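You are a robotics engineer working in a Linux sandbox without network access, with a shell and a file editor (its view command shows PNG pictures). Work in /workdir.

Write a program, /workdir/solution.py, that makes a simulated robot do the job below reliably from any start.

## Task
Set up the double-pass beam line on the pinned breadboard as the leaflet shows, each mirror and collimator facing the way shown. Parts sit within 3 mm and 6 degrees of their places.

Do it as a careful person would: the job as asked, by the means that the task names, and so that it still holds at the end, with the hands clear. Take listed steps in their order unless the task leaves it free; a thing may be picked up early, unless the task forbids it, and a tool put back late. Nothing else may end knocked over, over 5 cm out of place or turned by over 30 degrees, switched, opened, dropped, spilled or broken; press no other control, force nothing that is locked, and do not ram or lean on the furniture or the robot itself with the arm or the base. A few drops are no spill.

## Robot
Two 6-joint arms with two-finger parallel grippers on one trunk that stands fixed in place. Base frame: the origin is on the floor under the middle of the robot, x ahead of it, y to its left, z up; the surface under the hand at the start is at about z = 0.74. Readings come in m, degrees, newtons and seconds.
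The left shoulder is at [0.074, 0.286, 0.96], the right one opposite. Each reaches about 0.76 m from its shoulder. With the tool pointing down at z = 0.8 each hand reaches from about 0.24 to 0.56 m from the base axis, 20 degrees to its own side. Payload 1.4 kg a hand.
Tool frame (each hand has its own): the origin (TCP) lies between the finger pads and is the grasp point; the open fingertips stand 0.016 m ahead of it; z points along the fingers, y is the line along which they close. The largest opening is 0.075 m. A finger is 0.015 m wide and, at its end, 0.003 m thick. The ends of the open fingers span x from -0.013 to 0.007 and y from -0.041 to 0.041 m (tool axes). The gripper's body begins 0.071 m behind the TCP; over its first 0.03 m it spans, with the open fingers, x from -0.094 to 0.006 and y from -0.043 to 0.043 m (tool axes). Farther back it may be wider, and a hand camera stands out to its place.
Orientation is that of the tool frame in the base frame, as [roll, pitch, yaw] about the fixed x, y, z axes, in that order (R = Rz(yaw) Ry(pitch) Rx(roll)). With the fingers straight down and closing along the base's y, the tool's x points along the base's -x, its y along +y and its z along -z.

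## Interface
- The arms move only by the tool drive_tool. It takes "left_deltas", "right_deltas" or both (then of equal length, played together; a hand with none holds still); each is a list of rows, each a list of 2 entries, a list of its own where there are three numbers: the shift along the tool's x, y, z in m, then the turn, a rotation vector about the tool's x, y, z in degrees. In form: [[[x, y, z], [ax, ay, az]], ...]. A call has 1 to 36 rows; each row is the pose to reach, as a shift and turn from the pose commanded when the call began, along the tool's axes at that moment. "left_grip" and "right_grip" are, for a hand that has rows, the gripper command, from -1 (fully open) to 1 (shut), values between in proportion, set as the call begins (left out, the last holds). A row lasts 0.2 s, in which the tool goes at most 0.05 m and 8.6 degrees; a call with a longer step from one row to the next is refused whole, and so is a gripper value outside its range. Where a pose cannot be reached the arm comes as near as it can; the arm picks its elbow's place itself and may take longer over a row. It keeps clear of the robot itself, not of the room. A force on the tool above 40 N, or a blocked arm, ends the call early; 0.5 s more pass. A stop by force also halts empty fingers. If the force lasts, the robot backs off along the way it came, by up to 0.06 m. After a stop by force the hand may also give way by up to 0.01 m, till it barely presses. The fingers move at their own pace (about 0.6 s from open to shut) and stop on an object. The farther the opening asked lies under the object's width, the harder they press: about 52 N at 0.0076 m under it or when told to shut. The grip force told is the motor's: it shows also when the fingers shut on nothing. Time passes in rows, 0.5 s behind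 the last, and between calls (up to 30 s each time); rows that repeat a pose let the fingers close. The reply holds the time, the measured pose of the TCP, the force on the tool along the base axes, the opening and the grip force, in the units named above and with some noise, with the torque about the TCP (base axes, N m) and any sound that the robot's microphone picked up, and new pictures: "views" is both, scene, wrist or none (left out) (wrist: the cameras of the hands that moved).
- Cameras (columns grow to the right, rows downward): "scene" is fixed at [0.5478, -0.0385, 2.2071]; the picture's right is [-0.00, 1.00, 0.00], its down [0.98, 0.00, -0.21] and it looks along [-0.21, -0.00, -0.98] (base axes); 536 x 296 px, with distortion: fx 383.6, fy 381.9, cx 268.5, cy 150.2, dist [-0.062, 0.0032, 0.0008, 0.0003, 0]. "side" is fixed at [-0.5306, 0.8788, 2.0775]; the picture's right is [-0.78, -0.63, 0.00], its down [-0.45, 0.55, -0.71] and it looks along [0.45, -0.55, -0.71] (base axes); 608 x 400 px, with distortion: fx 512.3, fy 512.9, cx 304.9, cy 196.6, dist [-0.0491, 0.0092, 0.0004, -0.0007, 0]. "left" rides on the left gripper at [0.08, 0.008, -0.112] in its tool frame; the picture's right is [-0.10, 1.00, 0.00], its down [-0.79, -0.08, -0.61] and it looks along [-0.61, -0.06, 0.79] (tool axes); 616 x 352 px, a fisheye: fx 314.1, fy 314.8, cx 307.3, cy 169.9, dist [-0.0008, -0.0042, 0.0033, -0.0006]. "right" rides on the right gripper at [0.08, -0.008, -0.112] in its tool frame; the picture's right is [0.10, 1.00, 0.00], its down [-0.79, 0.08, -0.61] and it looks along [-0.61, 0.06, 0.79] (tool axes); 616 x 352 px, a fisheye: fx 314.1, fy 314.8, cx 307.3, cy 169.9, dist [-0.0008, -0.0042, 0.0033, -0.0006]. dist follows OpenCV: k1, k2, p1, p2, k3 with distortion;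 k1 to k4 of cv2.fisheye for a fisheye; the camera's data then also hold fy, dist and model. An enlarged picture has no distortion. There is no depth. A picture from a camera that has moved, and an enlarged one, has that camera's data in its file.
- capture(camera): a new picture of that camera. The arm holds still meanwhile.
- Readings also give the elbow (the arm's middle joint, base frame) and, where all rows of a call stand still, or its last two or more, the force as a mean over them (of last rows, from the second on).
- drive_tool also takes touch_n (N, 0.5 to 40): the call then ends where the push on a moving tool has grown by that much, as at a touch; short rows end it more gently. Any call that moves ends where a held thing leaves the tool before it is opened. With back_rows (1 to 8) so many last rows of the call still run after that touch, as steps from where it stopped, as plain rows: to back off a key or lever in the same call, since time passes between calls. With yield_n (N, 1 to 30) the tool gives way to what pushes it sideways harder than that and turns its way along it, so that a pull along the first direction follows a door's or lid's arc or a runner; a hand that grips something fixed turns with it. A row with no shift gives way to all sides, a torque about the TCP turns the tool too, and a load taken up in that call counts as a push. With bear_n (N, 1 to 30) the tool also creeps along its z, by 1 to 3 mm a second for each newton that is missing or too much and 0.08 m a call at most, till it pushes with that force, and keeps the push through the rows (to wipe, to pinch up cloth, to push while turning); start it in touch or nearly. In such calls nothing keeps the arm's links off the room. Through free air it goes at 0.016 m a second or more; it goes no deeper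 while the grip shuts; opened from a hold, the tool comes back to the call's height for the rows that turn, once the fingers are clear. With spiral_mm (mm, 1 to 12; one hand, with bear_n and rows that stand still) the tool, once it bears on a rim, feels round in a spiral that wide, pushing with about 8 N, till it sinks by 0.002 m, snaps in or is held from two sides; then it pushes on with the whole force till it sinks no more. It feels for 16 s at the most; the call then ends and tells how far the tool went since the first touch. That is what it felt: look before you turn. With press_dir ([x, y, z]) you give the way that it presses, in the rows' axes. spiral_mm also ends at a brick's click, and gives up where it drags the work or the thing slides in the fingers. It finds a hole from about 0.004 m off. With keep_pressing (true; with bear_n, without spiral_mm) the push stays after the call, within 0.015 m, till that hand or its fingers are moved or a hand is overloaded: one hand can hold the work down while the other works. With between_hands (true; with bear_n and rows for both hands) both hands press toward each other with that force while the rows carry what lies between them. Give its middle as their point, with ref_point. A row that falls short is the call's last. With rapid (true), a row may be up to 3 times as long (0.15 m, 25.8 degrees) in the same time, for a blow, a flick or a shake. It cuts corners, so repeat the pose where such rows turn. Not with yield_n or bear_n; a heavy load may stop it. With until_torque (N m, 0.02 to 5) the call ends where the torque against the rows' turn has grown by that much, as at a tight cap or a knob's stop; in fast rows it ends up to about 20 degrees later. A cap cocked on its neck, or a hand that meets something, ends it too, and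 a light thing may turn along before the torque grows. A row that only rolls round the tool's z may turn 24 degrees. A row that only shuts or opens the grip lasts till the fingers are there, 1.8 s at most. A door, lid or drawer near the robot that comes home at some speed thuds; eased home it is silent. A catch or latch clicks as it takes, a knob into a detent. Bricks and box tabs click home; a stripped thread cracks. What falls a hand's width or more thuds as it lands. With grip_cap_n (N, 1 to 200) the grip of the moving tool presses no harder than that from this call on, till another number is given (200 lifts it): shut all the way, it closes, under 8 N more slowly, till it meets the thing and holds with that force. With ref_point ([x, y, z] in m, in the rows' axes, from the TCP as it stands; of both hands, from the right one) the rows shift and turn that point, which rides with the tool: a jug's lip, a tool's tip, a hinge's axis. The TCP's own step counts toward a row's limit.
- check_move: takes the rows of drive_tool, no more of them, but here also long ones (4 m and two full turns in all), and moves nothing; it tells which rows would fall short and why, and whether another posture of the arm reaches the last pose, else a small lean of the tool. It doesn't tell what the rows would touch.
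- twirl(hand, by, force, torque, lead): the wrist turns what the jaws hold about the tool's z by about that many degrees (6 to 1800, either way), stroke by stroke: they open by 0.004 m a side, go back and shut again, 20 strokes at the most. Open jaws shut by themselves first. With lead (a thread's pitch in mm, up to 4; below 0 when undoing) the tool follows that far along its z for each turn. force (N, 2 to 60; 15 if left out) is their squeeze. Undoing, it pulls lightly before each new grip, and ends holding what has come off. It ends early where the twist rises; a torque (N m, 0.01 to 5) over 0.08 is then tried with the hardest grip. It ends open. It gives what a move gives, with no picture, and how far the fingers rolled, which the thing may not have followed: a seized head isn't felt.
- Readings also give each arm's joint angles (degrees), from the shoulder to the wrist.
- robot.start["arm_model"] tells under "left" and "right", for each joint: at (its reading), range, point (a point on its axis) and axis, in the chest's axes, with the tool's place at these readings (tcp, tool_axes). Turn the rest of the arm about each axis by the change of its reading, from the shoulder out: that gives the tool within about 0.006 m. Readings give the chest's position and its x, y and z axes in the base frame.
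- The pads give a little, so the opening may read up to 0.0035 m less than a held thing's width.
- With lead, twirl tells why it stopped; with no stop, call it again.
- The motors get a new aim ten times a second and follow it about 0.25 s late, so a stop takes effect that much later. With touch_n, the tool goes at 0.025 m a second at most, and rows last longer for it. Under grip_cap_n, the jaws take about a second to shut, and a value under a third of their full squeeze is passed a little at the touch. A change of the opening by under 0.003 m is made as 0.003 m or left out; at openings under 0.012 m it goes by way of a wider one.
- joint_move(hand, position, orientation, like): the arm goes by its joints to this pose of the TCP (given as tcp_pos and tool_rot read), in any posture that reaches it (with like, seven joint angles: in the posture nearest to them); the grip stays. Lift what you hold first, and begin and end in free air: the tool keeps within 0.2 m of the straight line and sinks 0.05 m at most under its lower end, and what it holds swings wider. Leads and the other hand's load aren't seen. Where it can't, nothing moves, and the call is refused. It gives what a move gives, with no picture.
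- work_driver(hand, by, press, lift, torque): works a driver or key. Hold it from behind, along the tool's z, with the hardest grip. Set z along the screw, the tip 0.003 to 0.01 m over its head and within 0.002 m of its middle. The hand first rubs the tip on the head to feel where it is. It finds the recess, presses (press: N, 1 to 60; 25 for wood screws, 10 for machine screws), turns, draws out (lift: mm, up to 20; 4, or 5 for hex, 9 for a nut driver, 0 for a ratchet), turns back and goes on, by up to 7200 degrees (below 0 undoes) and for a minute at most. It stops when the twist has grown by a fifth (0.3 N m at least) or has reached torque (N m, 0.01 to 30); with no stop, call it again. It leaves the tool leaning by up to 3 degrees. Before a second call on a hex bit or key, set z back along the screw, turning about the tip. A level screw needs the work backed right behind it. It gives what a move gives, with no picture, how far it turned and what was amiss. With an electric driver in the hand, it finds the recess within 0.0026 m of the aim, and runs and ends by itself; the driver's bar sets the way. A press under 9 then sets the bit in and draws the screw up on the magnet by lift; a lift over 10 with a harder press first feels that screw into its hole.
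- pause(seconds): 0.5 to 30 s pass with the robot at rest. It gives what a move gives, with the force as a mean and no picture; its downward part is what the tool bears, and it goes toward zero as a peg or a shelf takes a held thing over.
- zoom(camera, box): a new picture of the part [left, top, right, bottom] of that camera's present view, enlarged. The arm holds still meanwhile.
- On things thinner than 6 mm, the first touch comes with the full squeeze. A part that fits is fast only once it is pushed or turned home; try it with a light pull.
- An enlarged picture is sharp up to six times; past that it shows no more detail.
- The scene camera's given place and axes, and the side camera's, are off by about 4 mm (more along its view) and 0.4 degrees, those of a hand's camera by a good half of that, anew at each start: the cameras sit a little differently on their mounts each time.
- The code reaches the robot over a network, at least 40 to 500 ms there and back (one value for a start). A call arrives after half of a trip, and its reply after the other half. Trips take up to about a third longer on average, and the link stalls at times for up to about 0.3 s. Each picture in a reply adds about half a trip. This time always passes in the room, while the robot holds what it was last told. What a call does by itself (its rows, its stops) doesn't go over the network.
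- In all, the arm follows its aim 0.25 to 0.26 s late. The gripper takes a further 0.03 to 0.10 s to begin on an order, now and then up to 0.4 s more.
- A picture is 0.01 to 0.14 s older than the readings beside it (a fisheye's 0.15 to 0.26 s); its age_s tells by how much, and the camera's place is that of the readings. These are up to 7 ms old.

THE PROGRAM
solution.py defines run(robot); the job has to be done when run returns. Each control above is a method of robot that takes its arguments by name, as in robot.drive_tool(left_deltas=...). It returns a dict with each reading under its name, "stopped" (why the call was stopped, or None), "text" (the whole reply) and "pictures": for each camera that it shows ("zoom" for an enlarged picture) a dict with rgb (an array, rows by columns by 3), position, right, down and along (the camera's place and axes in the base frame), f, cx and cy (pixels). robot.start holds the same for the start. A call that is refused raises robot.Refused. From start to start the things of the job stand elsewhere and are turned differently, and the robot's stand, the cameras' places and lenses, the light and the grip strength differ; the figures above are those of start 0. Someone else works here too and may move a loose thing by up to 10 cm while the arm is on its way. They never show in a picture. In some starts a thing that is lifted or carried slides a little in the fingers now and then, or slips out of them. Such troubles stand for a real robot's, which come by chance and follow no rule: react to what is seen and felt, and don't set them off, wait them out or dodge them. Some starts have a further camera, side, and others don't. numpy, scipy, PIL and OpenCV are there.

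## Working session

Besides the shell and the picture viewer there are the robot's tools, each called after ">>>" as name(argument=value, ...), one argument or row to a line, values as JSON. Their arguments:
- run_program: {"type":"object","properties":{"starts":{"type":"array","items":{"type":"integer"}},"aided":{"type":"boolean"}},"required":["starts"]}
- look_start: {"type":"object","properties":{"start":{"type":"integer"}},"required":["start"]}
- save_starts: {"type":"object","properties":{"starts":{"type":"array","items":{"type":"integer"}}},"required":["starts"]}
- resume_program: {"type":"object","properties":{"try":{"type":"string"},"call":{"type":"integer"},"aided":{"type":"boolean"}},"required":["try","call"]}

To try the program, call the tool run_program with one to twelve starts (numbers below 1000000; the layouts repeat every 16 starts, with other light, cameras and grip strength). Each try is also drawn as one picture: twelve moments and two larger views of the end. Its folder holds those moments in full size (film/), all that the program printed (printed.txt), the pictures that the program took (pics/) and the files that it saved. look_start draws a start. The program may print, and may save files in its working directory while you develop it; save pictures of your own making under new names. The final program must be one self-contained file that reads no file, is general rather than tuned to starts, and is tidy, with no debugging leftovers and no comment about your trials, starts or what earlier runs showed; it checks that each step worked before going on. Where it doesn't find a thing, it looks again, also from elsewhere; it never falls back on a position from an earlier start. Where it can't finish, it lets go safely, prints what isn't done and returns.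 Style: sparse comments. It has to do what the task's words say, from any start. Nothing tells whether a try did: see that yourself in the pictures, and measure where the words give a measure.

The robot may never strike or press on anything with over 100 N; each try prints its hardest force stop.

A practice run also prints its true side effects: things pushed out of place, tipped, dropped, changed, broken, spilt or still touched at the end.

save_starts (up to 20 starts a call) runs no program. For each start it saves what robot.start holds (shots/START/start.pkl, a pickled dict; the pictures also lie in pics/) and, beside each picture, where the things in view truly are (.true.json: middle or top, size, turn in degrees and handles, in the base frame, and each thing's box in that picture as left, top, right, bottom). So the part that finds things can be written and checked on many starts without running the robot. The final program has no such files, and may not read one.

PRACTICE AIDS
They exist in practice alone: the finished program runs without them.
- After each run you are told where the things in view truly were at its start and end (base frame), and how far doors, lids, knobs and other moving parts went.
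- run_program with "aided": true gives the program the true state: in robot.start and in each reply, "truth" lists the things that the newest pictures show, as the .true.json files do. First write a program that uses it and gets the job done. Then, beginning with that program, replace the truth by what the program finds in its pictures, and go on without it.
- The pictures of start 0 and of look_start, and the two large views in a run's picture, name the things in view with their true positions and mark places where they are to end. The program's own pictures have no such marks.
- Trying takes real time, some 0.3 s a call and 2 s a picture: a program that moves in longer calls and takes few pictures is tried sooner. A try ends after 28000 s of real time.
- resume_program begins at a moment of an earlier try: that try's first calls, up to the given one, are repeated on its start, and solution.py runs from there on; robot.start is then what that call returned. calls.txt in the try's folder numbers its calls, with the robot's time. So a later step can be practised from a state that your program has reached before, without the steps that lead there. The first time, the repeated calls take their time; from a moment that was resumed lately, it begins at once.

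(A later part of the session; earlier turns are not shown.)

```bash
cd /workdir; wc -l src/*.py; cat src/p1_geom.py src/p2_models.py
```

```text
  198 src/p1_geom.py
  211 src/p2_models.py
  243 src/p3_arm.py
  181 src/p4a_vision.py
  148 src/p4b_find.py
  170 src/p5_plan.py
  131 src/p6_job.py
 1282 total
"""Sets up the double-pass beam line on the pinned breadboard.

Lengths are in mm, angles in degrees. The world frame is the board's: its origin lies in the
middle of the board's top, x points away from the robot and y to the robot's left.
"""
from functools import cache, cached_property
from itertools import product

import cv2
import numpy as np
from scipy.spatial import ConvexHull
from scipy.spatial.transform import Rotation

RAD = np.pi / 180
TABLE = -10.0


class Trouble(Exception):
    """A step did not work."""


# ---------------------------------------------------------------- geometry

def pose(R=np.eye(3), p=(0, 0, 0)):
    T = np.eye(4)
    T[:3, :3], T[:3, 3] = R, p
    return T


def shift(x=0, y=0, z=0):
    return pose(p=(x, y, z))


def turn(axis, angle):
    """Turn about x, y or z; takes arrays of angles too."""
    a = np.asarray(angle) * RAD
    i, j = {'x': (1, 2), 'y': (2, 0), 'z': (0, 1)}[axis]
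    T = np.tile(np.eye(4), a.shape + (1, 1))
    T[..., i, i] = T[..., j, j] = np.cos(a)
    T[..., j, i] = np.sin(a)
    T[..., i, j] = -np.sin(a)
    return T


inv = np.linalg.inv


def apply(T, P):
    return np.asarray(P, float) @ T[:3, :3].T + T[:3, 3]


def apply_each(poses, P):
    return P @ poses[:, :3, :3].transpose(0, 2, 1) + poses[:, None, :3, 3]


def twist(x):
    return pose(Rotation.from_rotvec(x[3:], degrees=True).as_matrix(), x[:3])


def untwist(T):
    return np.concatenate([T[..., :3, 3], Rotation.from_matrix(T[..., :3, :3]).as_rotvec(degrees=True)], -1)


def norm(v):
    return np.linalg.norm(v, axis=-1)


def unit(v):
    return v / (norm(v)[..., None] + 1e-12)


def heading(T):
    return np.arctan2(T[1, 0], T[0, 0]) / RAD


def spread(*sigmas):
    return np.diag(np.square(np.array(sigmas, float)))


def thin_out(points, gap):
    return points[np.unique(np.round(points / gap), axis=0, return_index=True)[1]]


def tool_down(yaw=0, lean=0, roll=0):
    return turn('z', yaw) @ turn('y', -lean) @ turn('x', roll) @ turn('y', 180)


def block(x0, x1, y0, y1, z0, z1, corner=0, bevel=0):
    levels = [(z0, 0), (z1 - bevel, 0), (z1, bevel)] if bevel else [(z0, 0), (z1, 0)]
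    points = []
    for z, k in levels:
        c = corner + 0.41 * k if corner else k
        for x, sx in ((x0, 1), (x1, -1)):
            for y, sy in ((min(y0, y1), 1), (max(y0, y1), -1)):
                points += [(x + sx * c, y + sy * k, z), (x + sx * k, y + sy * c, z)]
    return np.unique(np.array(points, float), axis=0)


def ring(axis, level, u, v, radius, n=24):
    t = np.arange(n) * 2 * np.pi / n
    return np.insert(np.c_[u + radius * np.cos(t), v + radius * np.sin(t)], axis, level, axis=1)


def rod(axis, start, end, u, v, radius, n=24):
    return np.vstack([ring(axis, level, u, v, radius, n) for level in (start, end)])


def disc(axis, level, u, v, radius, facing):
    return ring(axis, level, u, v, radius), np.eye(3)[axis] * facing


class Body:
    """Convex solids, with discs and lines drawn on them."""
    OUTLINE, CREASE, LINE, RED_LINE = range(4)

    def __init__(self, solids, discs=(), lines=(), step=1.2):
        self.hulls = [ConvexHull(points) for points in solids]
        self.planes = [np.unique(hull.equations.round(6), axis=0) for hull in self.hulls]
        self.corners = np.vstack(solids)
        self.centre = (self.corners.min(0) + self.corners.max(0)) / 2
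        self.radius = norm(self.corners - self.centre).max()
        self.discs, self.lines, self.step = discs, lines, step

    @cached_property
    def edges(self):
        """Points along all edges: place, direction, the normals on both sides, kind."""
        found, up = [], np.array([0, 0, 1.0])
        for hull in self.hulls:
            normals = hull.equations[:, :3]
            for f, (triangle, others) in enumerate(zip(hull.simplices, hull.neighbors)):
                for m, g in enumerate(others):
                    cos = normals[f] @ normals[g]
                    if g > f and cos < 0.9999:
                        a, b = hull.points[np.delete(triangle, m)]
                        found.append((a, b, normals[f], normals[g], self.CREASE if cos < 0.85 else self.OUTLINE))
        for points, normal in self.discs:
            found += [(a, b, normal, normal, self.CREASE) for a, b in zip(points, np.roll(points, 1, 0))]
        found += [(np.r_[a, 0.0], np.r_[b, 0.0], up, up, kind) for a, b, kind in self.lines]
        rows = []
        for a, b, *rest in found:
            n = max(1, round(norm(b - a) / self.step))
            if norm(b - a) > 0.5:
                rows += [(a + (b - a) * (k + 0.5) / n, unit(b - a), *rest) for k in range(n)]
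        return [np.array(column) for column in zip(*rows)]

    @cached_property
    def skin(self):
        """Points about 3 mm apart all over the surface."""
        points = []
        for hull in self.hulls:
            for a, b, c in hull.points[hull.simplices]:
                n = int(max(norm(b - a), norm(c - a), norm(c - b)) / 3) + 1
                points += [a + ((b - a) * i + (c - a) * j) / n for i in range(n + 1) for j in range(n + 1 - i)]
        return thin_out(np.array(points), 2.5)

    def distance(self, P):
        """A lower bound of the points' distance, negative inside."""
        return np.min([(P @ planes[:, :3].T + planes[:, 3]).max(-1) for planes in self.planes], 0)

    def crossings(self, P, Q, grow=0.0):
        """For each solid, where the lines from P (0) to Q (1) enter and leave it."""
        for planes in self.planes:
            a = P @ planes[:, :3].T + planes[:, 3] - grow
            b = Q @ planes[:, :3].T + planes[:, 3] - grow
            t = a / (a - b + 1e-12)
            enter = np.where(a > 0, np.where(b > 0, 2, t), 0).max(-1)
            yield enter, np.where((a <= 0) & (b > 0), t, 1).min(-1)

    def blocks(self, P, Q, grow=0.0):
        """Which of the lines from P to Q pass through the body."""
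        D = Q - P
        t = np.clip(((self.centre - P) * D).sum(1) / ((D * D).sum(1) + 1e-9), 0, 1)
        near = np.flatnonzero(norm(P + t[:, None] * D - self.centre) < self.radius + 2 * max(grow, 0))
        hit = np.zeros(len(P), bool)
        if len(near):
            for enter, leave in self.crossings(P[near], Q if Q.ndim == 1 else Q[near], grow):
                hit[near] |= enter < leave
        return hit

    def seen_edges(self, eye):
        P, D, left, right, kind = self.edges
        ray = unit(eye - P)
        a, b = (ray * left).sum(1), (ray * right).sum(1)
        outline = (a > 0) != (b > 0)
        k = np.flatnonzero(outline | ((kind != self.OUTLINE) & (a > 0.15) & (b > 0.15)))
        k = k[~self.blocks(P[k], eye, -0.15)]
        return P[k], D[k], np.where(outline[k], self.OUTLINE, kind[k])


def hidden(P, eye, covers):
    """Which points are hidden from the eye by covers, given as (body, pose, margin)."""
    out = np.zeros(len(P), bool)
    for body, T, margin in covers:
        back = inv(T)
        out |= body.blocks(apply(back, P), apply(back, eye), margin)
    return out


# ---------------------------------------------------------------- the hand, the bench and the parts

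def finger_piece(*levels):
    return np.array([(x, y, z) for z, far, thick in levels for x in (7.5, far) for y in (0, thick)], float)


FINGER_PIECES = [finger_piece((16, -5, 2.5), (-12, -31, 6.5)),
                 finger_piece((-12, -31, 6.5), (-34, -54, 15.5)),
                 finger_piece((-34, -54, 15.5), (-45, -94, 20), (-55, -94, 24), (-71, -94, 24))]
FINGERS = {side: Body([piece * (1, side, 1) for piece in FINGER_PIECES]) for side in (1, -1)}
PALM = Body([block(-94, 9, -52, 52, -101, -68), block(-80, -8, -36, 36, -200, -101)])
CAMERA = Body([block(62, 102, -26, 26, -138, -94), block(-8, 80, -16, 16, -160, -110)])
LIMBS = [Body([block(-45, 45, -45, 45, -45, 300)]), Body([block(-45, 280, -45, 45, -35, 105)]),
         Body([block(-45, 110, -45, 45, -60, 60)])]


def hand_bodies(opening):
    return [(FINGERS[side], shift(y=side * opening / 2)) for side in (1, -1)] + [(PALM, np.eye(4))]


@cache
def hand_points(opening):
    points = [apply(T, np.vstack([body.corners, thin_out(body.skin, 20)]))
              for body, T in hand_bodies(opening) + [(CAMERA, np.eye(4))]]
    return np.vstack(points)


# The leaflet's plan: what stands where, and how it is turned.
FAR_ROW = ['input collimator', 'isolator', 'holder', 'splitter', 'modulator', 'holder', 'holder', 'iris', 'end mirror']
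STATIONS = [(name, shift(43, 168 - 42 * k) @ turn('z', -90)) for k, name in enumerate(FAR_ROW)] + [
    ('folding mirror', shift(-43, 42) @ turn('z', -90)), ('holder', shift(-43, -21) @ turn('z', -90)),
    ('shutter', shift(-43, -84) @ turn('z', -90)), ('output collimator', shift(-43, -168) @ turn('z', 90))]
PINNED = len(STATIONS)
HOLDER_OF = {'red frame': 2, 'blue frame': 5, 'yellow frame': 6, 'green frame': 10}
STATIONS += [(name, STATIONS[k][1] @ shift(z=8)) for name, k in HOLDER_OF.items()]
BEAM = [((43, 166), (43, -166)), ((-43, 40), (-43, -166)), ((40, 42), (-40, 42))]
PIN_HEIGHT, POST_HEIGHT, RACK_FLOOR = 7.4, 26.0, -4.0


def board_lines():
    lines = [(a, b, Body.RED_LINE) for a, b in BEAM]
    for _, T in STATIONS[:PINNED]:
        x, y = T[:2, 3]
        for s in (1, -1):
            lines.append(((x - 26, y + s * 12.86), (x + 26, y + s * 12.86), Body.LINE))
            lines.append(((x + s * 27.86, y - 11), (x + s * 27.86, y + 11), Body.LINE))
    return lines


BOARD = Body([block(-79, 79, -194, 194, TABLE, 0)], lines=board_lines(), step=3.5)
BENCH = Body([block(-255, 410, -365, 400, -60, TABLE)])
# Kept clear of: the bench, the board with its pins, the cable kit at its left, the wall.
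FIXTURES = Body([block(-2000, 2000, -2000, 2000, -500, TABLE), block(-79, 79, -194, 194, TABLE, PIN_HEIGHT),
                 block(0, 140, 385, 1200, TABLE, 45), block(-260, 0, 405, 1200, TABLE, 5),
                 block(-400, 600, -1500, -440, TABLE, 60), block(400, 900, -2000, 2000, TABLE, 2000)])
LEAFLET_SLOPE = 28
LEAFLET_PICTURES = [[(-193, 27), (-10, 27), (-10, 102), (-193, 102)], [(192, 62), (36, 26), (7, 68), (165, 102)]]


HUES = {'red': 359, 'orange': 28, 'gold': 39, 'yellow': 49, 'green': 136, 'teal': 188, 'blue': 223, 'purple': 265}
PAINTS = [*HUES, 'black', 'metal']


def on_board(point, margin=0):
    return abs(point[0]) < 79 + margin and abs(point[1]) < 194 + margin


def leaflet_stand(half_width):
    return Body([np.array([(x, y, z) for y in (-half_width, half_width)
                           for x, z in ((0, 0), (140, 265), (200, 265), (200, 0))], float)])


class Kind:
    """A kind of part: its painted solids, and the pairs of faces (direction, from, to) it can be held by."""

    def __init__(self, solids, discs, pinches, twofold=True, base=True):
        if base:
            solids = solids + [(block(-12, 12, -27, 27, 0, 8), 'metal')]
            discs = discs + [disc(2, 8, 0, s * 21.5, 2.5, 1) for s in (1, -1)]
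        self.body = Body([points for points, _ in solids], discs)
        self.paints, self.pinches, self.twofold = [paint for _, paint in solids], pinches, twofold

    @cached_property
    def spots(self):
        """Points on the painted faces, their normals and their paints."""
        found = []
        for hull, planes, paint in zip(self.body.hulls, self.body.planes, self.paints):
            P = thin_out(Body([hull.points]).skin, 3.5)
            heights = P @ planes[:, :3].T + planes[:, 3]
            N = planes[heights.argmax(1), :3]
            edge = ((heights > -0.9) & (N @ planes[:, :3].T < 0.8)).any(1)
            keep = ~edge & (self.body.distance(P + N) > 0) & (paint is not None)
            for points, _ in self.body.discs:
                keep &= norm(P - points.mean(0)) > norm(points[0] - points.mean(0)) + 1
            found += [(p, n, PAINTS.index(paint)) for p, n in zip(P[keep], N[keep])]
        return [np.array(column) for column in zip(*found)]

    @cached_property
    def rests(self):
        """The poses in which it can lie on a level top, upright first."""
        corners = self.body.corners
        centre = np.average([hull.points.mean(0) for hull in self.body.hulls], 0, [h.volume for h in self.body.hulls])
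        found = [np.eye(4)]
        for plane in np.unique(ConvexHull(corners).equations.round(3), axis=0):
            T = shift(z=-plane[3]) @ pose(Rotation.align_vectors([(0, 0, -1)], [plane[:3]])[0].as_matrix())
            P = apply(T, corners)
            edges = ConvexHull(P[P[:, 2] < 0.4, :2]).equations
            if (edges @ np.r_[apply(T, centre)[:2], 1]).max() < -1 and all(T[2, :3] @ o[2, :3] < 0.97 for o in found):
                found.append(T)
        return found

    def seen_spots(self, eye):
        P, N, paints = self.spots
        k = np.flatnonzero((unit(eye - P) * N).sum(1) > 0.25)
        k = k[~self.body.blocks(P[k], eye, -0.15)]
        return P[k], paints[k]

    @cached_property
    def grasps(self):
        """Tool poses in the part's frame, with the widths held and a cost for each."""
        grid = np.arange(-50.0, 51)
        x, z = np.meshgrid(grid, grid)
        inside = np.minimum(np.minimum(7.5 - x, 16 - z), (x + 5 + 0.93 * (16 - z)) * 0.73)
        pad, bulk = np.float32([(inside > 2) & (z > -14), inside > -3])
        depth = bulk * np.float32(1 + np.maximum(2 - z, 0) ** 2 / 30)
        found = []
        for direction, low, high, price in self.pinches:
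            A = turn('z', direction - 90) @ shift(0, (low + high) / 2, 25)
            P, Q = (apply(A, np.stack([x, 0 * x + y, z], -1)) for y in (-50, 50))
            spans = list(self.body.crossings(P, Q))
            front = np.max([np.where(a < b, 50 - 100 * a, -50) for a, b in spans], 0) - (high - low) / 2
            back = np.max([np.where(a < b, 100 * b - 50, -50) for a, b in spans], 0) - (high - low) / 2
            maps = np.float32([(abs(front) < 0.35) & (abs(back) < 0.35), np.maximum(front, back) > 0.5,
                               np.maximum(front, back) > -(high - low) / 2])
            for yaw, lean in product((0, 180), range(-174, 181, 6)):
                R = tool_down(yaw, lean)
                M = R[:3:2, :3:2]
                face, knobs, matter = (cv2.warpAffine(m, np.c_[M, 50 - M @ (50, 50)], (101, 101),
                                                      flags=cv2.INTER_LINEAR | cv2.WARP_INVERSE_MAP) for m in maps)
                area, struck, covered = (cv2.filter2D(m, -1, k, borderType=cv2.BORDER_CONSTANT)
                                         for m, k in ((face, pad), (knobs, bulk), (matter, depth)))
                cost = 2 * (1 - np.minimum(area, 160) / 160) ** 2 + covered / 900 + 0.004 * abs(x)
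                cost[(struck > 0.5) | (area < 25) | (covered > 1200)] = np.inf
                i = np.unravel_index(cost.argmin(), cost.shape)
                if np.isfinite(cost[i]):
                    found.append((A @ R @ shift(x[i], 0, z[i]), high - low, cost[i] + price))
        return [np.array(column) for column in zip(*found)]


def both_faces(level, height, radius):
    return [disc(0, s * (level + 0.2), 0, height, radius, s) for s in (1, -1)]


def square_pinches(x, y, price=0.2):
    return [(0, -x, x, 0), (90, -y, y, price)]


def collimator(paint):
    return Kind([(block(-7, 7, -15, 15, 8, 46, 1.5, 0.8), paint), (rod(0, -16, -7, 0, 30, 4, 12), None),
                 (rod(0, -20, -16, 0, 30, 2.7, 12), None)], [disc(0, 7.2, 0, 30, 5, 1)], square_pinches(7, 15), False)


def mirror(paint, angle):
    solids = [(block(-4, 5, -14, 14, 8, 46, 2, 1.3), paint), (rod(0, -5.45, -4, 0, 30, 10.4, 32), None)]
    solids += [(rod(0, 5, 15.8, -9 * s, 30 + 11 * s, 4, 10), None) for s in (1, -1)]
    return Kind([(apply(turn('z', angle), points), colour) for points, colour in solids], [],
                [(angle, -5.45, 5, 0), (angle + 90, -14, 14, 0)], False)


def posts(foot, top):
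    return [block(-7, 7, 13.55 * s, 17.3 * s, foot, top) for s in (1, -1)] + [
        block(*sorted((3.35 * k, 7 * k)), 9.5 * s, 13.55 * s, foot, top) for s in (1, -1) for k in (1, -1)]


def frame(paint):
    outline = [(-13, 0), (13, 0), (13, 44), (9, 48), (-9, 48), (-13, 44)]
    return Kind([(np.array([(x, *p) for x in (-3, 3) for p in outline], float), paint)], both_faces(3, 22, 7.3),
                square_pinches(3, 13, 0.5), base=False)


KINDS = {
    'input collimator': collimator('teal'),
    'output collimator': collimator('blue'),
    'end mirror': mirror('red', 0),
    'folding mirror': mirror('metal', 225),
    'shutter': Kind([(block(-6.5, 6.5, -15, 15, 8, 46, 1.3, 0.8), 'orange')], both_faces(6.5, 30, 3.5),
                    square_pinches(6.5, 15)),
    'modulator': Kind([(block(-12, 12, -15, 15, 8, 44, 1.5, 0.9), 'purple'), (rod(2, 44, 52, 0, 0, 3.4, 12), None)],
                      both_faces(12, 30, 2), square_pinches(12, 15)),
    'isolator': Kind([(rod(0, -13.9, 13.9, 0, 30, 14, 32), 'gold'), (block(-11.3, 11.3, -12, 12, 8, 21, 1), 'black')],
                     both_faces(13.9, 30, 2.5), square_pinches(13.9, 14, 0.5)),
    'splitter': Kind([(block(-12, 12, -15, 15, 40, 44.6, 1.2), 'metal'), (block(-10, 10, -10, 10, 20, 40, 0.6), None),
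                      (block(-11.5, 11.5, -15, 15, 8, 20, 1.5), 'black')], [], square_pinches(12, 15)),
    'iris': Kind([(rod(0, -3.4, 3.4, 0, 30, 15, 32), 'black'), (block(-3.4, 3.4, -6, 6, 8, 17, 0.8), 'black'),
                  (rod(2, 42, 54, 0, 0, 1.5, 8), None)], both_faces(3.4, 30, 8), square_pinches(3.4, 15, 1.5)),
    'holder': Kind([(points, 'black') for points in posts(8, 34)], [], square_pinches(7, 17.3)),
    **{name: frame(name.split()[0]) for name in HOLDER_OF},
}
RACK_POSTS = Body(posts(0, 16))


class Part:
    def __init__(self, name, T, score=1.0):
        self.name, self.kind, self.T, self.score = name, KINDS[name], T, score
        self.station, self.handled, self.failures = None, False, 0

    @property
    def middle(self):
        return apply(self.T, self.kind.body.centre)
```

```bash
cd /workdir; cat src/p3_arm.py src/p4a_vision.py
```

```text
# ---------------------------------------------------------------- the arms

UPPER_ARM, FOREARM, FOREARM_RISE, WRIST = 264.0, 245.0, 60.0, 74.0
TOOL = pose([[0, 0, 1], [0, 1, 0], [-1, 0, 0]], (166.3, 0, -44))
JOINT_LOW = np.array([-110, -45, 2, -88, 20, -118.0])
JOINT_HIGH = np.array([110, 118, 170, 88, 160, 118.0])
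LINK_MASSES = [(1, 1.4, (0, 0, 132)), (2, 1.0, (122, 0, 30)), (3, 0.45, (37, 0, 0)), (4, 0.35, (0, 0, 0)),
               (5, 0.7, (76, 0, -19))]
ARRIVAL, BACK_OFF = np.array([1, 1, 1, -1, 1, 1]), np.array([1, 1, 1, 1.5, 1.5, 1.5])
# Calibration: joint offsets, sag per N m, gear play, the camera's mount, the arm's stand.
CAL_START = np.r_[np.zeros(6), 0, 0.04, 0.1, 0.3, 0.3, 0.3, -0.26, -0.07, -0.05, -0.05, -0.15, -0.1, np.zeros(12)]
CAL_SPREAD = np.r_[[2.5] * 6, 0.01, 0.05, 0.1, 0.3, 0.4, 0.4, [0.1] * 6, 2.5, 2.5, 2.5, 0.25, 0.25, 0.25,
                   40, 40, 8, 0.7, 0.7, 3]


def links(side, q):
    """The frames after each joint, in the robot's frame."""
    q = np.asarray(q, float)
    steps = [shift(60, 300 * side, 960) @ turn('z', -side * q[..., 0]),
             shift(20) @ turn('y', q[..., 1]),
             shift(z=UPPER_ARM) @ turn('y', q[..., 2] - 90),
             shift(FOREARM, 0, FOREARM_RISE) @ turn('y', q[..., 3]),
             shift(WRIST) @ turn('z', side * (q[..., 4] - 90)),
             turn('x', -side * q[..., 5])]
    for k in range(1, 6):
        steps[k] = steps[k - 1] @ steps[k]
    return steps


def forward(side, q):
    return links(side, q)[5] @ TOOL


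def backward(side, T):
    """Joint angles for tool poses, and how much further the arm could stretch."""
    x, z = T[..., :3, 0], T[..., :3, 2]
    w = (T @ inv(TOOL))[..., :3, 3] - (60, 300 * side, 960)
    out = unit(w * (1, 1, 0))
    across = np.cross((0, 0, 1), out)
    sideways = (z * across).sum(-1)
    ahead = unit(z - sideways[..., None] * across)
    w = w - 20 * out - WRIST * ahead
    r, h = (w * out).sum(-1), w[..., 2]
    d, fore = np.hypot(r, h), np.hypot(FOREARM, FOREARM_RISE)
    shoulder = np.pi / 2 - np.arctan2(h, r) - np.arccos(
        np.clip((UPPER_ARM ** 2 + d * d - fore ** 2) / (2 * UPPER_ARM * d), -1, 1))
    elbow = np.arctan2(FOREARM_RISE, FOREARM) + np.arccos(
        np.clip((d * d - UPPER_ARM ** 2 - fore ** 2) / (2 * UPPER_ARM * fore), -1, 1))
    pitch = np.arctan2(-ahead[..., 2], (ahead * out).sum(-1))
    x0 = np.cross(across, ahead)
    q = [-side * np.arctan2(out[..., 1], out[..., 0]), shoulder, elbow, pitch - shoulder - elbow + np.pi / 2,
         np.pi / 2 + side * np.arcsin(np.clip(sideways, -1, 1)),
         -side * np.arctan2((x * np.cross(z, x0)).sum(-1), (x * x0).sum(-1))]
    return np.stack(q, -1) / RAD, UPPER_ARM + fore - d


def gravity_torque(side, q):
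    frames = links(side, q)
    axes = [0 * frames[0][..., :3, 2]] + [F[..., :3, 1] for F in frames[1:4]] + [
        side * frames[4][..., :3, 2], -side * frames[5][..., :3, 0]]
    torque = np.zeros(np.shape(q))
    for k, mass, place in LINK_MASSES:
        centre = (frames[k] @ np.r_[place, 1.0])[..., :3]
        for j in range(1, k + 1):
            lever = (centre - frames[j][..., :3, 3]) / 1000
            torque[..., j] += (axes[j] * np.cross(lever, (0, 0, -9.81 * mass))).sum(-1)
    return torque


def picture_pose(picture):
    u, _, vt = np.linalg.svd(np.array([picture['right'], picture['down'], picture['along']], float).T)
    return pose(u @ vt, np.array(picture['position']) * 1000)


class Arm:
    """One arm, steered joint by joint so that the joints' friction can be allowed for."""

    def __init__(self, robot, name, stand):
        self.robot, self.name, self.stand = robot, name, stand
        self.side = 1 if name == 'left' else -1
        self.cal, self.cal_cov, self.sightings = CAL_START.copy(), np.diag(CAL_SPREAD ** 2), []
        # How far the command must lead a joint that moves up (first row) or down.
        self.lead = np.array([[0.7, 1.4, 1.1, 1.45, 1.35, 1.0], [-0.7, -2.3, -1.1, -1.45, -1.35, -1.0]])
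        self.lens = robot.start['pictures'][name]
        self.mount = inv(self.read_pose(robot.start)) @ picture_pose(self.lens)
        self.command = backward(self.side, self.read_pose(robot.start))[0]
        self.take(robot.start)

    def read_pose(self, reply):
        R = Rotation.from_euler('xyz', reply[self.name + '_tool_rot'], degrees=True).as_matrix()
        return pose(R, np.array(reply[self.name + '_tcp_pos']) * 1000)

    def take(self, reply):
        self.read = backward(self.side, self.read_pose(reply))[0]
        self.strain = np.tanh((self.command - self.read) / 0.4)
        self.opening = reply[self.name + '_width'] * 1000

    @property
    def q(self):
        return self.read + self.cal[12:18] * self.strain

    def tool(self, q=None, cal=None):
        """Where the tool truly is at these joint angles."""
        q, cal = self.q if q is None else q, self.cal if cal is None else cal
        true = q + cal[:6] + cal[6:12] * gravity_torque(self.side, q)
        return twist(cal[24:]) @ self.stand @ forward(self.side, true)

    @property
    def eye(self):
        return self.mount @ twist(self.cal[18:24])

    def solve(self, T):
        """Joint angles that truly bring the tool to T, and the room left to the arm's limits."""
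        true, stretch = backward(self.side, inv(twist(self.cal[24:]) @ self.stand) @ T)
        q = true - self.cal[:6]
        for _ in range(2):
            q = true - self.cal[:6] - self.cal[6:12] * gravity_torque(self.side, q)
        return q, np.minimum(self.room(q), stretch)

    @staticmethod
    def room(q):
        bend = (q[..., 2] * RAD - np.arctan2(FOREARM_RISE, FOREARM)).clip(0)
        stretch = (UPPER_ARM + np.hypot(FOREARM, FOREARM_RISE)) * (1 - np.cos(bend / 2))
        return np.minimum(stretch, 1.5 * np.minimum(q - JOINT_LOW, JOINT_HIGH - q).min(-1))

    def board_errors(self, cal, sightings):
        read, strain, seen = (np.array([s[k] for s in sightings]) for k in range(3))
        return untwist(self.tool(read + cal[12:18] * strain, cal) @ self.mount @ twist(cal[18:24]) @ seen)

    def board_slopes(self, sightings):
        errors = self.board_errors(self.cal, sightings)
        steps = np.eye(len(self.cal)) * 1e-3
        return errors, np.stack([self.board_errors(self.cal + s, sightings) - errors for s in steps], -1) / 1e-3

    def board_doubt(self):
        """Covariance of the board's pose as this arm would see it now."""
        J = self.board_slopes([(self.read, self.strain, inv(self.tool() @ self.eye))])[1][0]
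        return J @ self.cal_cov @ J.T + J[:, :6] @ J[:, :6].T * 0.15 ** 2

    def learn(self, seen, cov):
        """Calibrates the arm anew with one more sighting of the board (its pose in the camera's frame)."""
        self.sightings.append((self.read, self.strain, seen, cov))
        for _ in range(3):
            errors, J = self.board_slopes(self.sightings)
            noise = np.array([s[3] for s in self.sightings]) + J[..., :6] @ J[..., :6].transpose(0, 2, 1) * 0.05 ** 2
            W = inv(noise + spread(0.2, 0.2, 0.2, 0.03, 0.03, 0.03))
            misfit = np.einsum('ni,nij,nj->n', errors, W, errors)
            W /= (1 + misfit / max(20, 3 * np.median(misfit)))[:, None, None]
            JW = J.transpose(0, 2, 1) @ W
            self.cal_cov = inv((JW @ J).sum(0) + np.diag(CAL_SPREAD ** -2))
            pull = (JW @ errors[..., None]).sum(0)[:, 0] + (self.cal - CAL_START) / CAL_SPREAD ** 2
            self.cal = self.cal - self.cal_cov @ pull

    def jump(self, q):
        """An absolute move in free air; afterwards the commanded pose is known."""
        T = forward(self.side, q)
        reply = self.robot.joint_move(hand=self.name, position=(T[:3, 3] / 1000).tolist(),
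                                      orientation=Rotation.from_matrix(T[:3, :3]).as_euler('xyz', degrees=True).tolist())
        self.command = np.array(q, float)
        self.take(reply)

    def send(self, commands, opening=None):
        rows, last = [], self.command
        for q in commands:
            step = untwist(inv(forward(self.side, last)) @ forward(self.side, q))
            n = int(max(norm(step[:3]) / 46, norm(step[3:]) / 8)) + 1
            rows += [last + (q - last) * (k + 1) / n for k in range(n)]
            last = q
        grip = {} if opening is None else {self.name + '_grip': float(np.clip(1 - opening / 37.5, -1, 1))}
        for first in range(0, len(rows), 36):
            batch = np.array(rows[first:first + 36])
            deltas = untwist(inv(forward(self.side, self.command)) @ forward(self.side, batch))
            deltas = [[(d[:3] / 1000).tolist(), d[3:].tolist()] for d in deltas]
            reply = self.robot.drive_tool(**{self.name + '_deltas': deltas}, **grip)
            self.command = batch[-1]
            self.take(reply)
            if reply['stopped']:
                self.command = self.read
                raise Trouble(f'the {self.name} arm was stopped: {reply["stopped"]}')

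    def follow(self, path, opening=None):
        """Moves through joint angles, a row each. Joints at rest are left slack in their friction."""
        commands, last, slack = [], self.q, self.lead.mean(0)
        lead = slack
        for q in path:
            change = q - last
            new = np.where(change > 0.004, self.lead[0], np.where(change < -0.004, self.lead[1], lead))
            if np.any(new != lead):
                commands.append(last + new)
            commands.append(q + new)
            last, lead = q, new
        self.send(commands + [commands[-1]] * 3 + [last + slack], opening)

    def line(self, start, end, pace=1.0):
        """A smooth joint-space path."""
        poses = forward(self.side, np.linspace(start, end, 9))
        steps = untwist(inv(poses[:-1]) @ poses[1:])
        n = int(max(norm(steps[:, :3]).sum() / 28, norm(steps[:, 3:]).sum() / 5) / pace) + 2
        return list(start + (end - start) * (0.5 - 0.5 * np.cos(np.pi * np.arange(1, n + 1) / n))[:, None])

    def above(self, q, height):
        """Joint angles that hold the fingertips higher, by the shoulder and the wrist alone."""
        tip = np.array([0, 0, 16.0])
        goal, q, free = apply(self.tool(q), tip) + (0, 0, height), q.copy(), np.eye(6)[[1, 3]]
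        for _ in range(3):
            here, *moved = apply_each(self.tool(np.vstack([q, q + 0.1 * free])), tip[None])[:, 0]
            q += np.linalg.lstsq((moved - here).T / 0.1, goal - here, rcond=None)[0] @ free
        return q

    def lower(self, q, height):
        """From above, comes straight down to these joint angles, every joint arriving from a fixed side."""
        top = self.above(q, height)
        back = top - ARRIVAL * BACK_OFF
        self.follow(self.line(self.q, back) + list(np.linspace(back, top, 6)[1:]) + self.line(top, q, 0.35))
        error = self.q - q
        self.lead[(ARRIVAL < 0).astype(int), range(6)] -= 0.6 * error * (abs(error) < 1)

    def rise(self, height):
        self.follow(self.line(self.q, self.above(self.q, height), 0.4))

    def grip(self, opening):
        self.send([self.command] * 2, opening)

    def look(self, size, point=None):
        """An enlarged picture, size px wide, round a point or else ahead of the fingers."""
        camera, lens = self.tool() @ self.eye, self.lens
        shape = np.array(lens['rgb'].shape[1::-1])
        centre = np.array([lens['cx'], 0])
        if point is not None:
            ray = unit(apply(inv(camera), point))
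            centre = (lens['cx'], lens['cy']) + lens['f'] * np.arccos(ray[2]) * unit(ray[:2])
        corner = np.clip(centre - size / 2, 0, shape - size).round().astype(int)
        picture = self.robot.zoom(camera=self.name, box=[*corner.tolist(), *(corner + size).tolist()])
        margin = 1.5 + 1.5 * np.sqrt(self.cal_cov[18:21, 18:21].diagonal().max())
        return View(picture['pictures']['zoom'], camera, self.covers(margin)[:3])

    def covers(self, margin):
        T = self.tool()
        limbs = zip(LIMBS, T @ inv(forward(self.side, self.q)) @ np.array(links(self.side, self.q)[1:4]))
        return [(body, T @ at, margin) for body, at in hand_bodies(self.opening) + [(CAMERA, np.eye(4))]] + [
            (body, at, margin) for body, at in limbs]


# ---------------------------------------------------------------- seeing

class View:
    def __init__(self, picture, camera, hand):
        self.rgb, self.f, self.middle = picture['rgb'], picture['f'], np.array([picture['cx'], picture['cy']])
        self.camera, self.hand = camera, hand
        self.size = np.array(self.rgb.shape[1::-1])
        self.image = cv2.GaussianBlur(np.sqrt(self.rgb.astype(np.float32) / 255 + 0.02), (0, 0), 0.8)
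        self.grain = 1.3 * np.percentile(norm(self.image[::4, 2::4][:, :99] - self.image[::4, ::4][:, :99]), 30) / 2

    @property
    def eye(self):
        return self.camera[:3, 3]

    @cached_property
    def white(self):
        """The bench's colour."""
        colours = self.rgb[::4, ::4].reshape(-1, 3).astype(np.float32)
        light = colours.min(1)
        low, high = np.percentile(light, (65, 90))
        return np.median(colours[(light >= low) & (light <= high)], 0) + 1

    def move(self, T):
        self.camera, self.hand = T @ self.camera, [(body, T @ at, margin) for body, at, margin in self.hand]

    def pixels(self, P):
        C = apply(inv(self.camera), P)
        return self.middle + self.f * C[..., :2] / np.maximum(C[..., 2:], 1)

    def on_level(self, u, z):
        """The points at height z that show at these pixels."""
        ray = np.insert((u - self.middle) / self.f, 2, 1, -1) @ self.camera[:3, :3].T
        return self.eye + ray * (z - self.eye[2]) / np.minimum(ray[..., 2:], -0.05)

    def scale(self, point):
        return self.f / max(apply(inv(self.camera), point)[2], 30)

    def shows(self, P, covers=(), border=5):
        u = self.pixels(P)
        inside = ((u > border) & (u < self.size - 1 - border)).all(1)
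        inside[inside] = ~hidden(P[inside], self.eye, list(covers) + self.hand)
        return inside

    def sample(self, u, image=None):
        u = np.asarray(u, np.float32)
        return cv2.remap(self.image if image is None else image, u[..., 0], u[..., 1], cv2.INTER_LINEAR,
                         borderMode=cv2.BORDER_REPLICATE)

    def edges_of(self, body, T, covers=()):
        P, D, kind = body.seen_edges(apply(inv(T), self.eye))
        keep = self.shows(apply(T, P), covers)
        return P[keep], D[keep], kind[keep]

    def edge_offsets(self, T, edges, reach):
        """How far the picture's edges lie from a body's, how clear they are, and the slopes by its pose."""
        P, D, kind = edges
        u = self.pixels(apply(T, P))
        along = unit(self.pixels(apply(T, P + 0.1 * D)) - u)
        across = np.c_[-along[:, 1], along[:, 0]]
        reach = int(np.ceil(reach)) + 1
        line = u[:, None] + np.arange(-reach - 4, reach + 5)[:, None] * across[:, None]
        lanes = np.array([self.sample(line + k * along[:, None]) for k in (-2, 0, 2)])
        profile = lanes.mean(0)
        step = norm(profile[:, 5:-3] - profile[:, 3:-5]) / 2
        red = profile[..., 0]
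        if reach > 9:
            red = np.where(kind[:, None] == Body.RED_LINE, red - profile[..., 1], red)
        ridge = np.maximum(red[:, 4:-4] - np.maximum(red[:, :-8], red[:, 8:]), 0) + 0.3 * (
            red[:, 4:-4] - (red[:, 3:-5] + red[:, 5:-3]) / 2)
        response = np.where(kind[:, None] >= Body.LINE, np.where(ridge > 0.015, ridge / 2.5, 0), step)
        inner, offsets = response[:, 1:-1], np.arange(1 - reach, reach)
        merit = (np.minimum(inner, 0.03) + 0.15 * inner) * np.exp(-(offsets / reach) ** 2)
        merit *= (inner >= response[:, :-2]) & (inner >= response[:, 2:]) & (inner > self.grain)
        rows, best = np.arange(len(u)), merit.argmax(1)
        low, peak, high = (response[rows, best + k] for k in range(3))
        offset = offsets[best] + np.clip(0.5 * (low - high) / np.minimum(low - 2 * peak + high, -1e-9), -0.5, 0.5)
        askew = norm(lanes[2, rows, best + 5] - lanes[0, rows, best + 5]) / 4
        weight = np.clip((peak - 1.5 * askew - self.grain) / 0.02, 0, 1) * (merit[rows, best] > 0)
        seen = inv(self.camera) @ T
        C = apply(seen, P)
        slope = np.c_[across, -(across * C[:, :2]).sum(1) / C[:, 2]] * (self.f / C[:, 2:]) @ seen[:3, :3]
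        return offset, weight, np.c_[slope, np.cross(P, slope) * RAD]


class Fit:
    """The pose of a body that best explains the edges in a view."""

    def __init__(self, view, body, start, doubt, reaches, covers=(), expected=None):
        self.T, self.score, self.count, self.cov = start, 0.0, 0, doubt
        expected, prior = start if expected is None else expected, inv(doubt)
        for k, reach in enumerate(reaches):
            if k % 3 == 0:
                edges = view.edges_of(body, self.T, covers)
            fine = ((edges[2] == Body.LINE) & (reach > 9)) | ((edges[2] == Body.CREASE) & (reach > 6))
            used = [column[~fine] for column in edges]
            if len(used[0]) < 12:
                self.score = 0.0
                return
            offset, weight, J = view.edge_offsets(self.T, used, reach)
            trust = np.where(used[2] == Body.CREASE, 0.4, 1.0)
            x, strayed = np.zeros(6), untwist(inv(expected) @ self.T)
            for _ in range(4):
                w = trust * weight / (1 + ((offset - J @ x) / max(0.6, 0.3 * reach)) ** 2) ** 2 / max(1, reach / 2) ** 2
                information = J.T @ (J * w[:, None])
                x = np.linalg.solve(information + prior, J.T @ (w * offset) - prior @ strayed)
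            self.T = self.T @ twist(x)
            self.cov = inv(information + np.eye(6) * 1e-4)
            self.support = np.sqrt(weight) * np.exp(-0.5 * ((offset - J @ x) / 1.1) ** 2)
            self.score, self.count, self.edges = np.average(self.support, weights=trust), len(offset), used


def narrowing(reach):
    reaches = [2, 2]
    while reaches[0] < reach:
        reaches.insert(0, reaches[0] * 1.4)
    return reaches


def board_guesses(view, span):
    """Poses within span of the origin where a dark plate with red lines shows."""
    cell, half = 3.0, np.array([105, 219])
    axes = [np.arange(-n, n + 1) * cell for n in ((half + span) // cell).astype(int)]
    P = np.stack([*np.meshgrid(*axes, indexing='ij'), np.zeros((len(axes[0]), len(axes[1])))], -1)
    valid = view.shows(P.reshape(-1, 3)).reshape(P.shape[:2])
    colour = view.sample(view.pixels(P))
    dark = np.clip((0.8 - colour.mean(2) / np.percentile(view.image, 80)) / 0.08, -1, 1) * valid
    redness = view.image[..., 0] - view.image[..., 1]
    redness = cv2.dilate(cv2.morphologyEx(redness, cv2.MORPH_TOPHAT, np.ones((7, 7))), np.ones((5, 5)))
    red = np.clip(view.sample(view.pixels(P), redness) / 0.05 - 0.4, 0, 1) * (dark > 0)
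    x, y = np.meshgrid(*[np.arange(-n, n + 1) * cell for n in half // cell], indexing='ij')
    found = []
    for yaw in range(-12, 13, 3) if span > 100 else (-3, 0, 3):
        u, v, _ = np.moveaxis(apply(turn('z', -yaw), np.stack([x, y, 0 * x], -1)), -1, 0)
        outside = np.maximum(abs(u) - 79, abs(v) - 194)
        plate = np.where(outside < 0, 0.4 + 0.6 * (outside > -20), -1.0 * (outside < 20))
        beam = sum(np.exp(-(np.maximum(abs(u - (a[0] + b[0]) / 2) - abs(a[0] - b[0]) / 2, 0) ** 2 + np.maximum(
            abs(v - (a[1] + b[1]) / 2) - abs(a[1] - b[1]) / 2, 0) ** 2) / 50) for a, b in BEAM)
        match = sum(cv2.matchTemplate(a.astype(np.float32), b.astype(np.float32), cv2.TM_CCORR)
                    for a, b in ((dark, plate), (red, 6 * beam)))
        i, j = np.unravel_index(match.argmax(), match.shape)
        centre = (np.array([i, j]) - (np.array(match.shape) - 1) / 2) * cell
        found.append((match[i, j], shift(*centre) @ turn('z', yaw)))
    return [T for _, T in sorted(found, key=lambda f: -f[0])[:2]]


def fit_board(view, doubt, covers=()):
    """The board's fit in a view, or None."""
    def attempt(start, reach):
        fit = Fit(view, BOARD, start, doubt, narrowing(reach * view.scale(start[:3, 3])), covers)
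        if not fit.score:
            return []
        _, directions, kinds = fit.edges
        lines = [fit.support[(kinds == Body.LINE) & (abs(directions[:, k]) > 0.9)] for k in (0, 1)]
        return [fit] if all(len(line) > 8 and line.mean() > 0.45 for line in lines) else []

    sure = np.sqrt(doubt.diagonal()[:3].sum())
    fits = attempt(np.eye(4), 2 * sure + 2) if sure < 6 else []
    if not fits or fits[0].score < 0.75:
        for start, reach in product(board_guesses(view, 50), (6, 14)):
            fits += attempt(start, reach)
    return max(fits, key=lambda fit: fit.score, default=None)


class Overhead:
    """The fixed camera above the bench."""

    def __init__(self, robot, arms):
        self.robot, self.arms, self.lens = robot, arms, robot.start['pictures']['scene']
        self.stand = arms[0].stand

    def look(self, point, width):
        """An enlarged picture of a square of the bench."""
        C = apply(inv(self.stand @ picture_pose(self.lens)), point)
        shape = np.array(self.lens['rgb'].shape[1::-1])
        size = (shape * min(width * self.lens['f'] / C[2] / shape[1], 1)).astype(int)
        centre = (self.lens['cx'], self.lens['cy']) + self.lens['f'] * C[:2] / C[2]
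        corner = np.clip(centre - size / 2, 0, shape - size).round().astype(int)
        picture = self.robot.zoom(camera='scene', box=[*corner.tolist(), *(corner + size).tolist()])['pictures']['zoom']
        return View(picture, self.stand @ picture_pose(picture), [c for arm in self.arms for c in arm.covers(12)])
```

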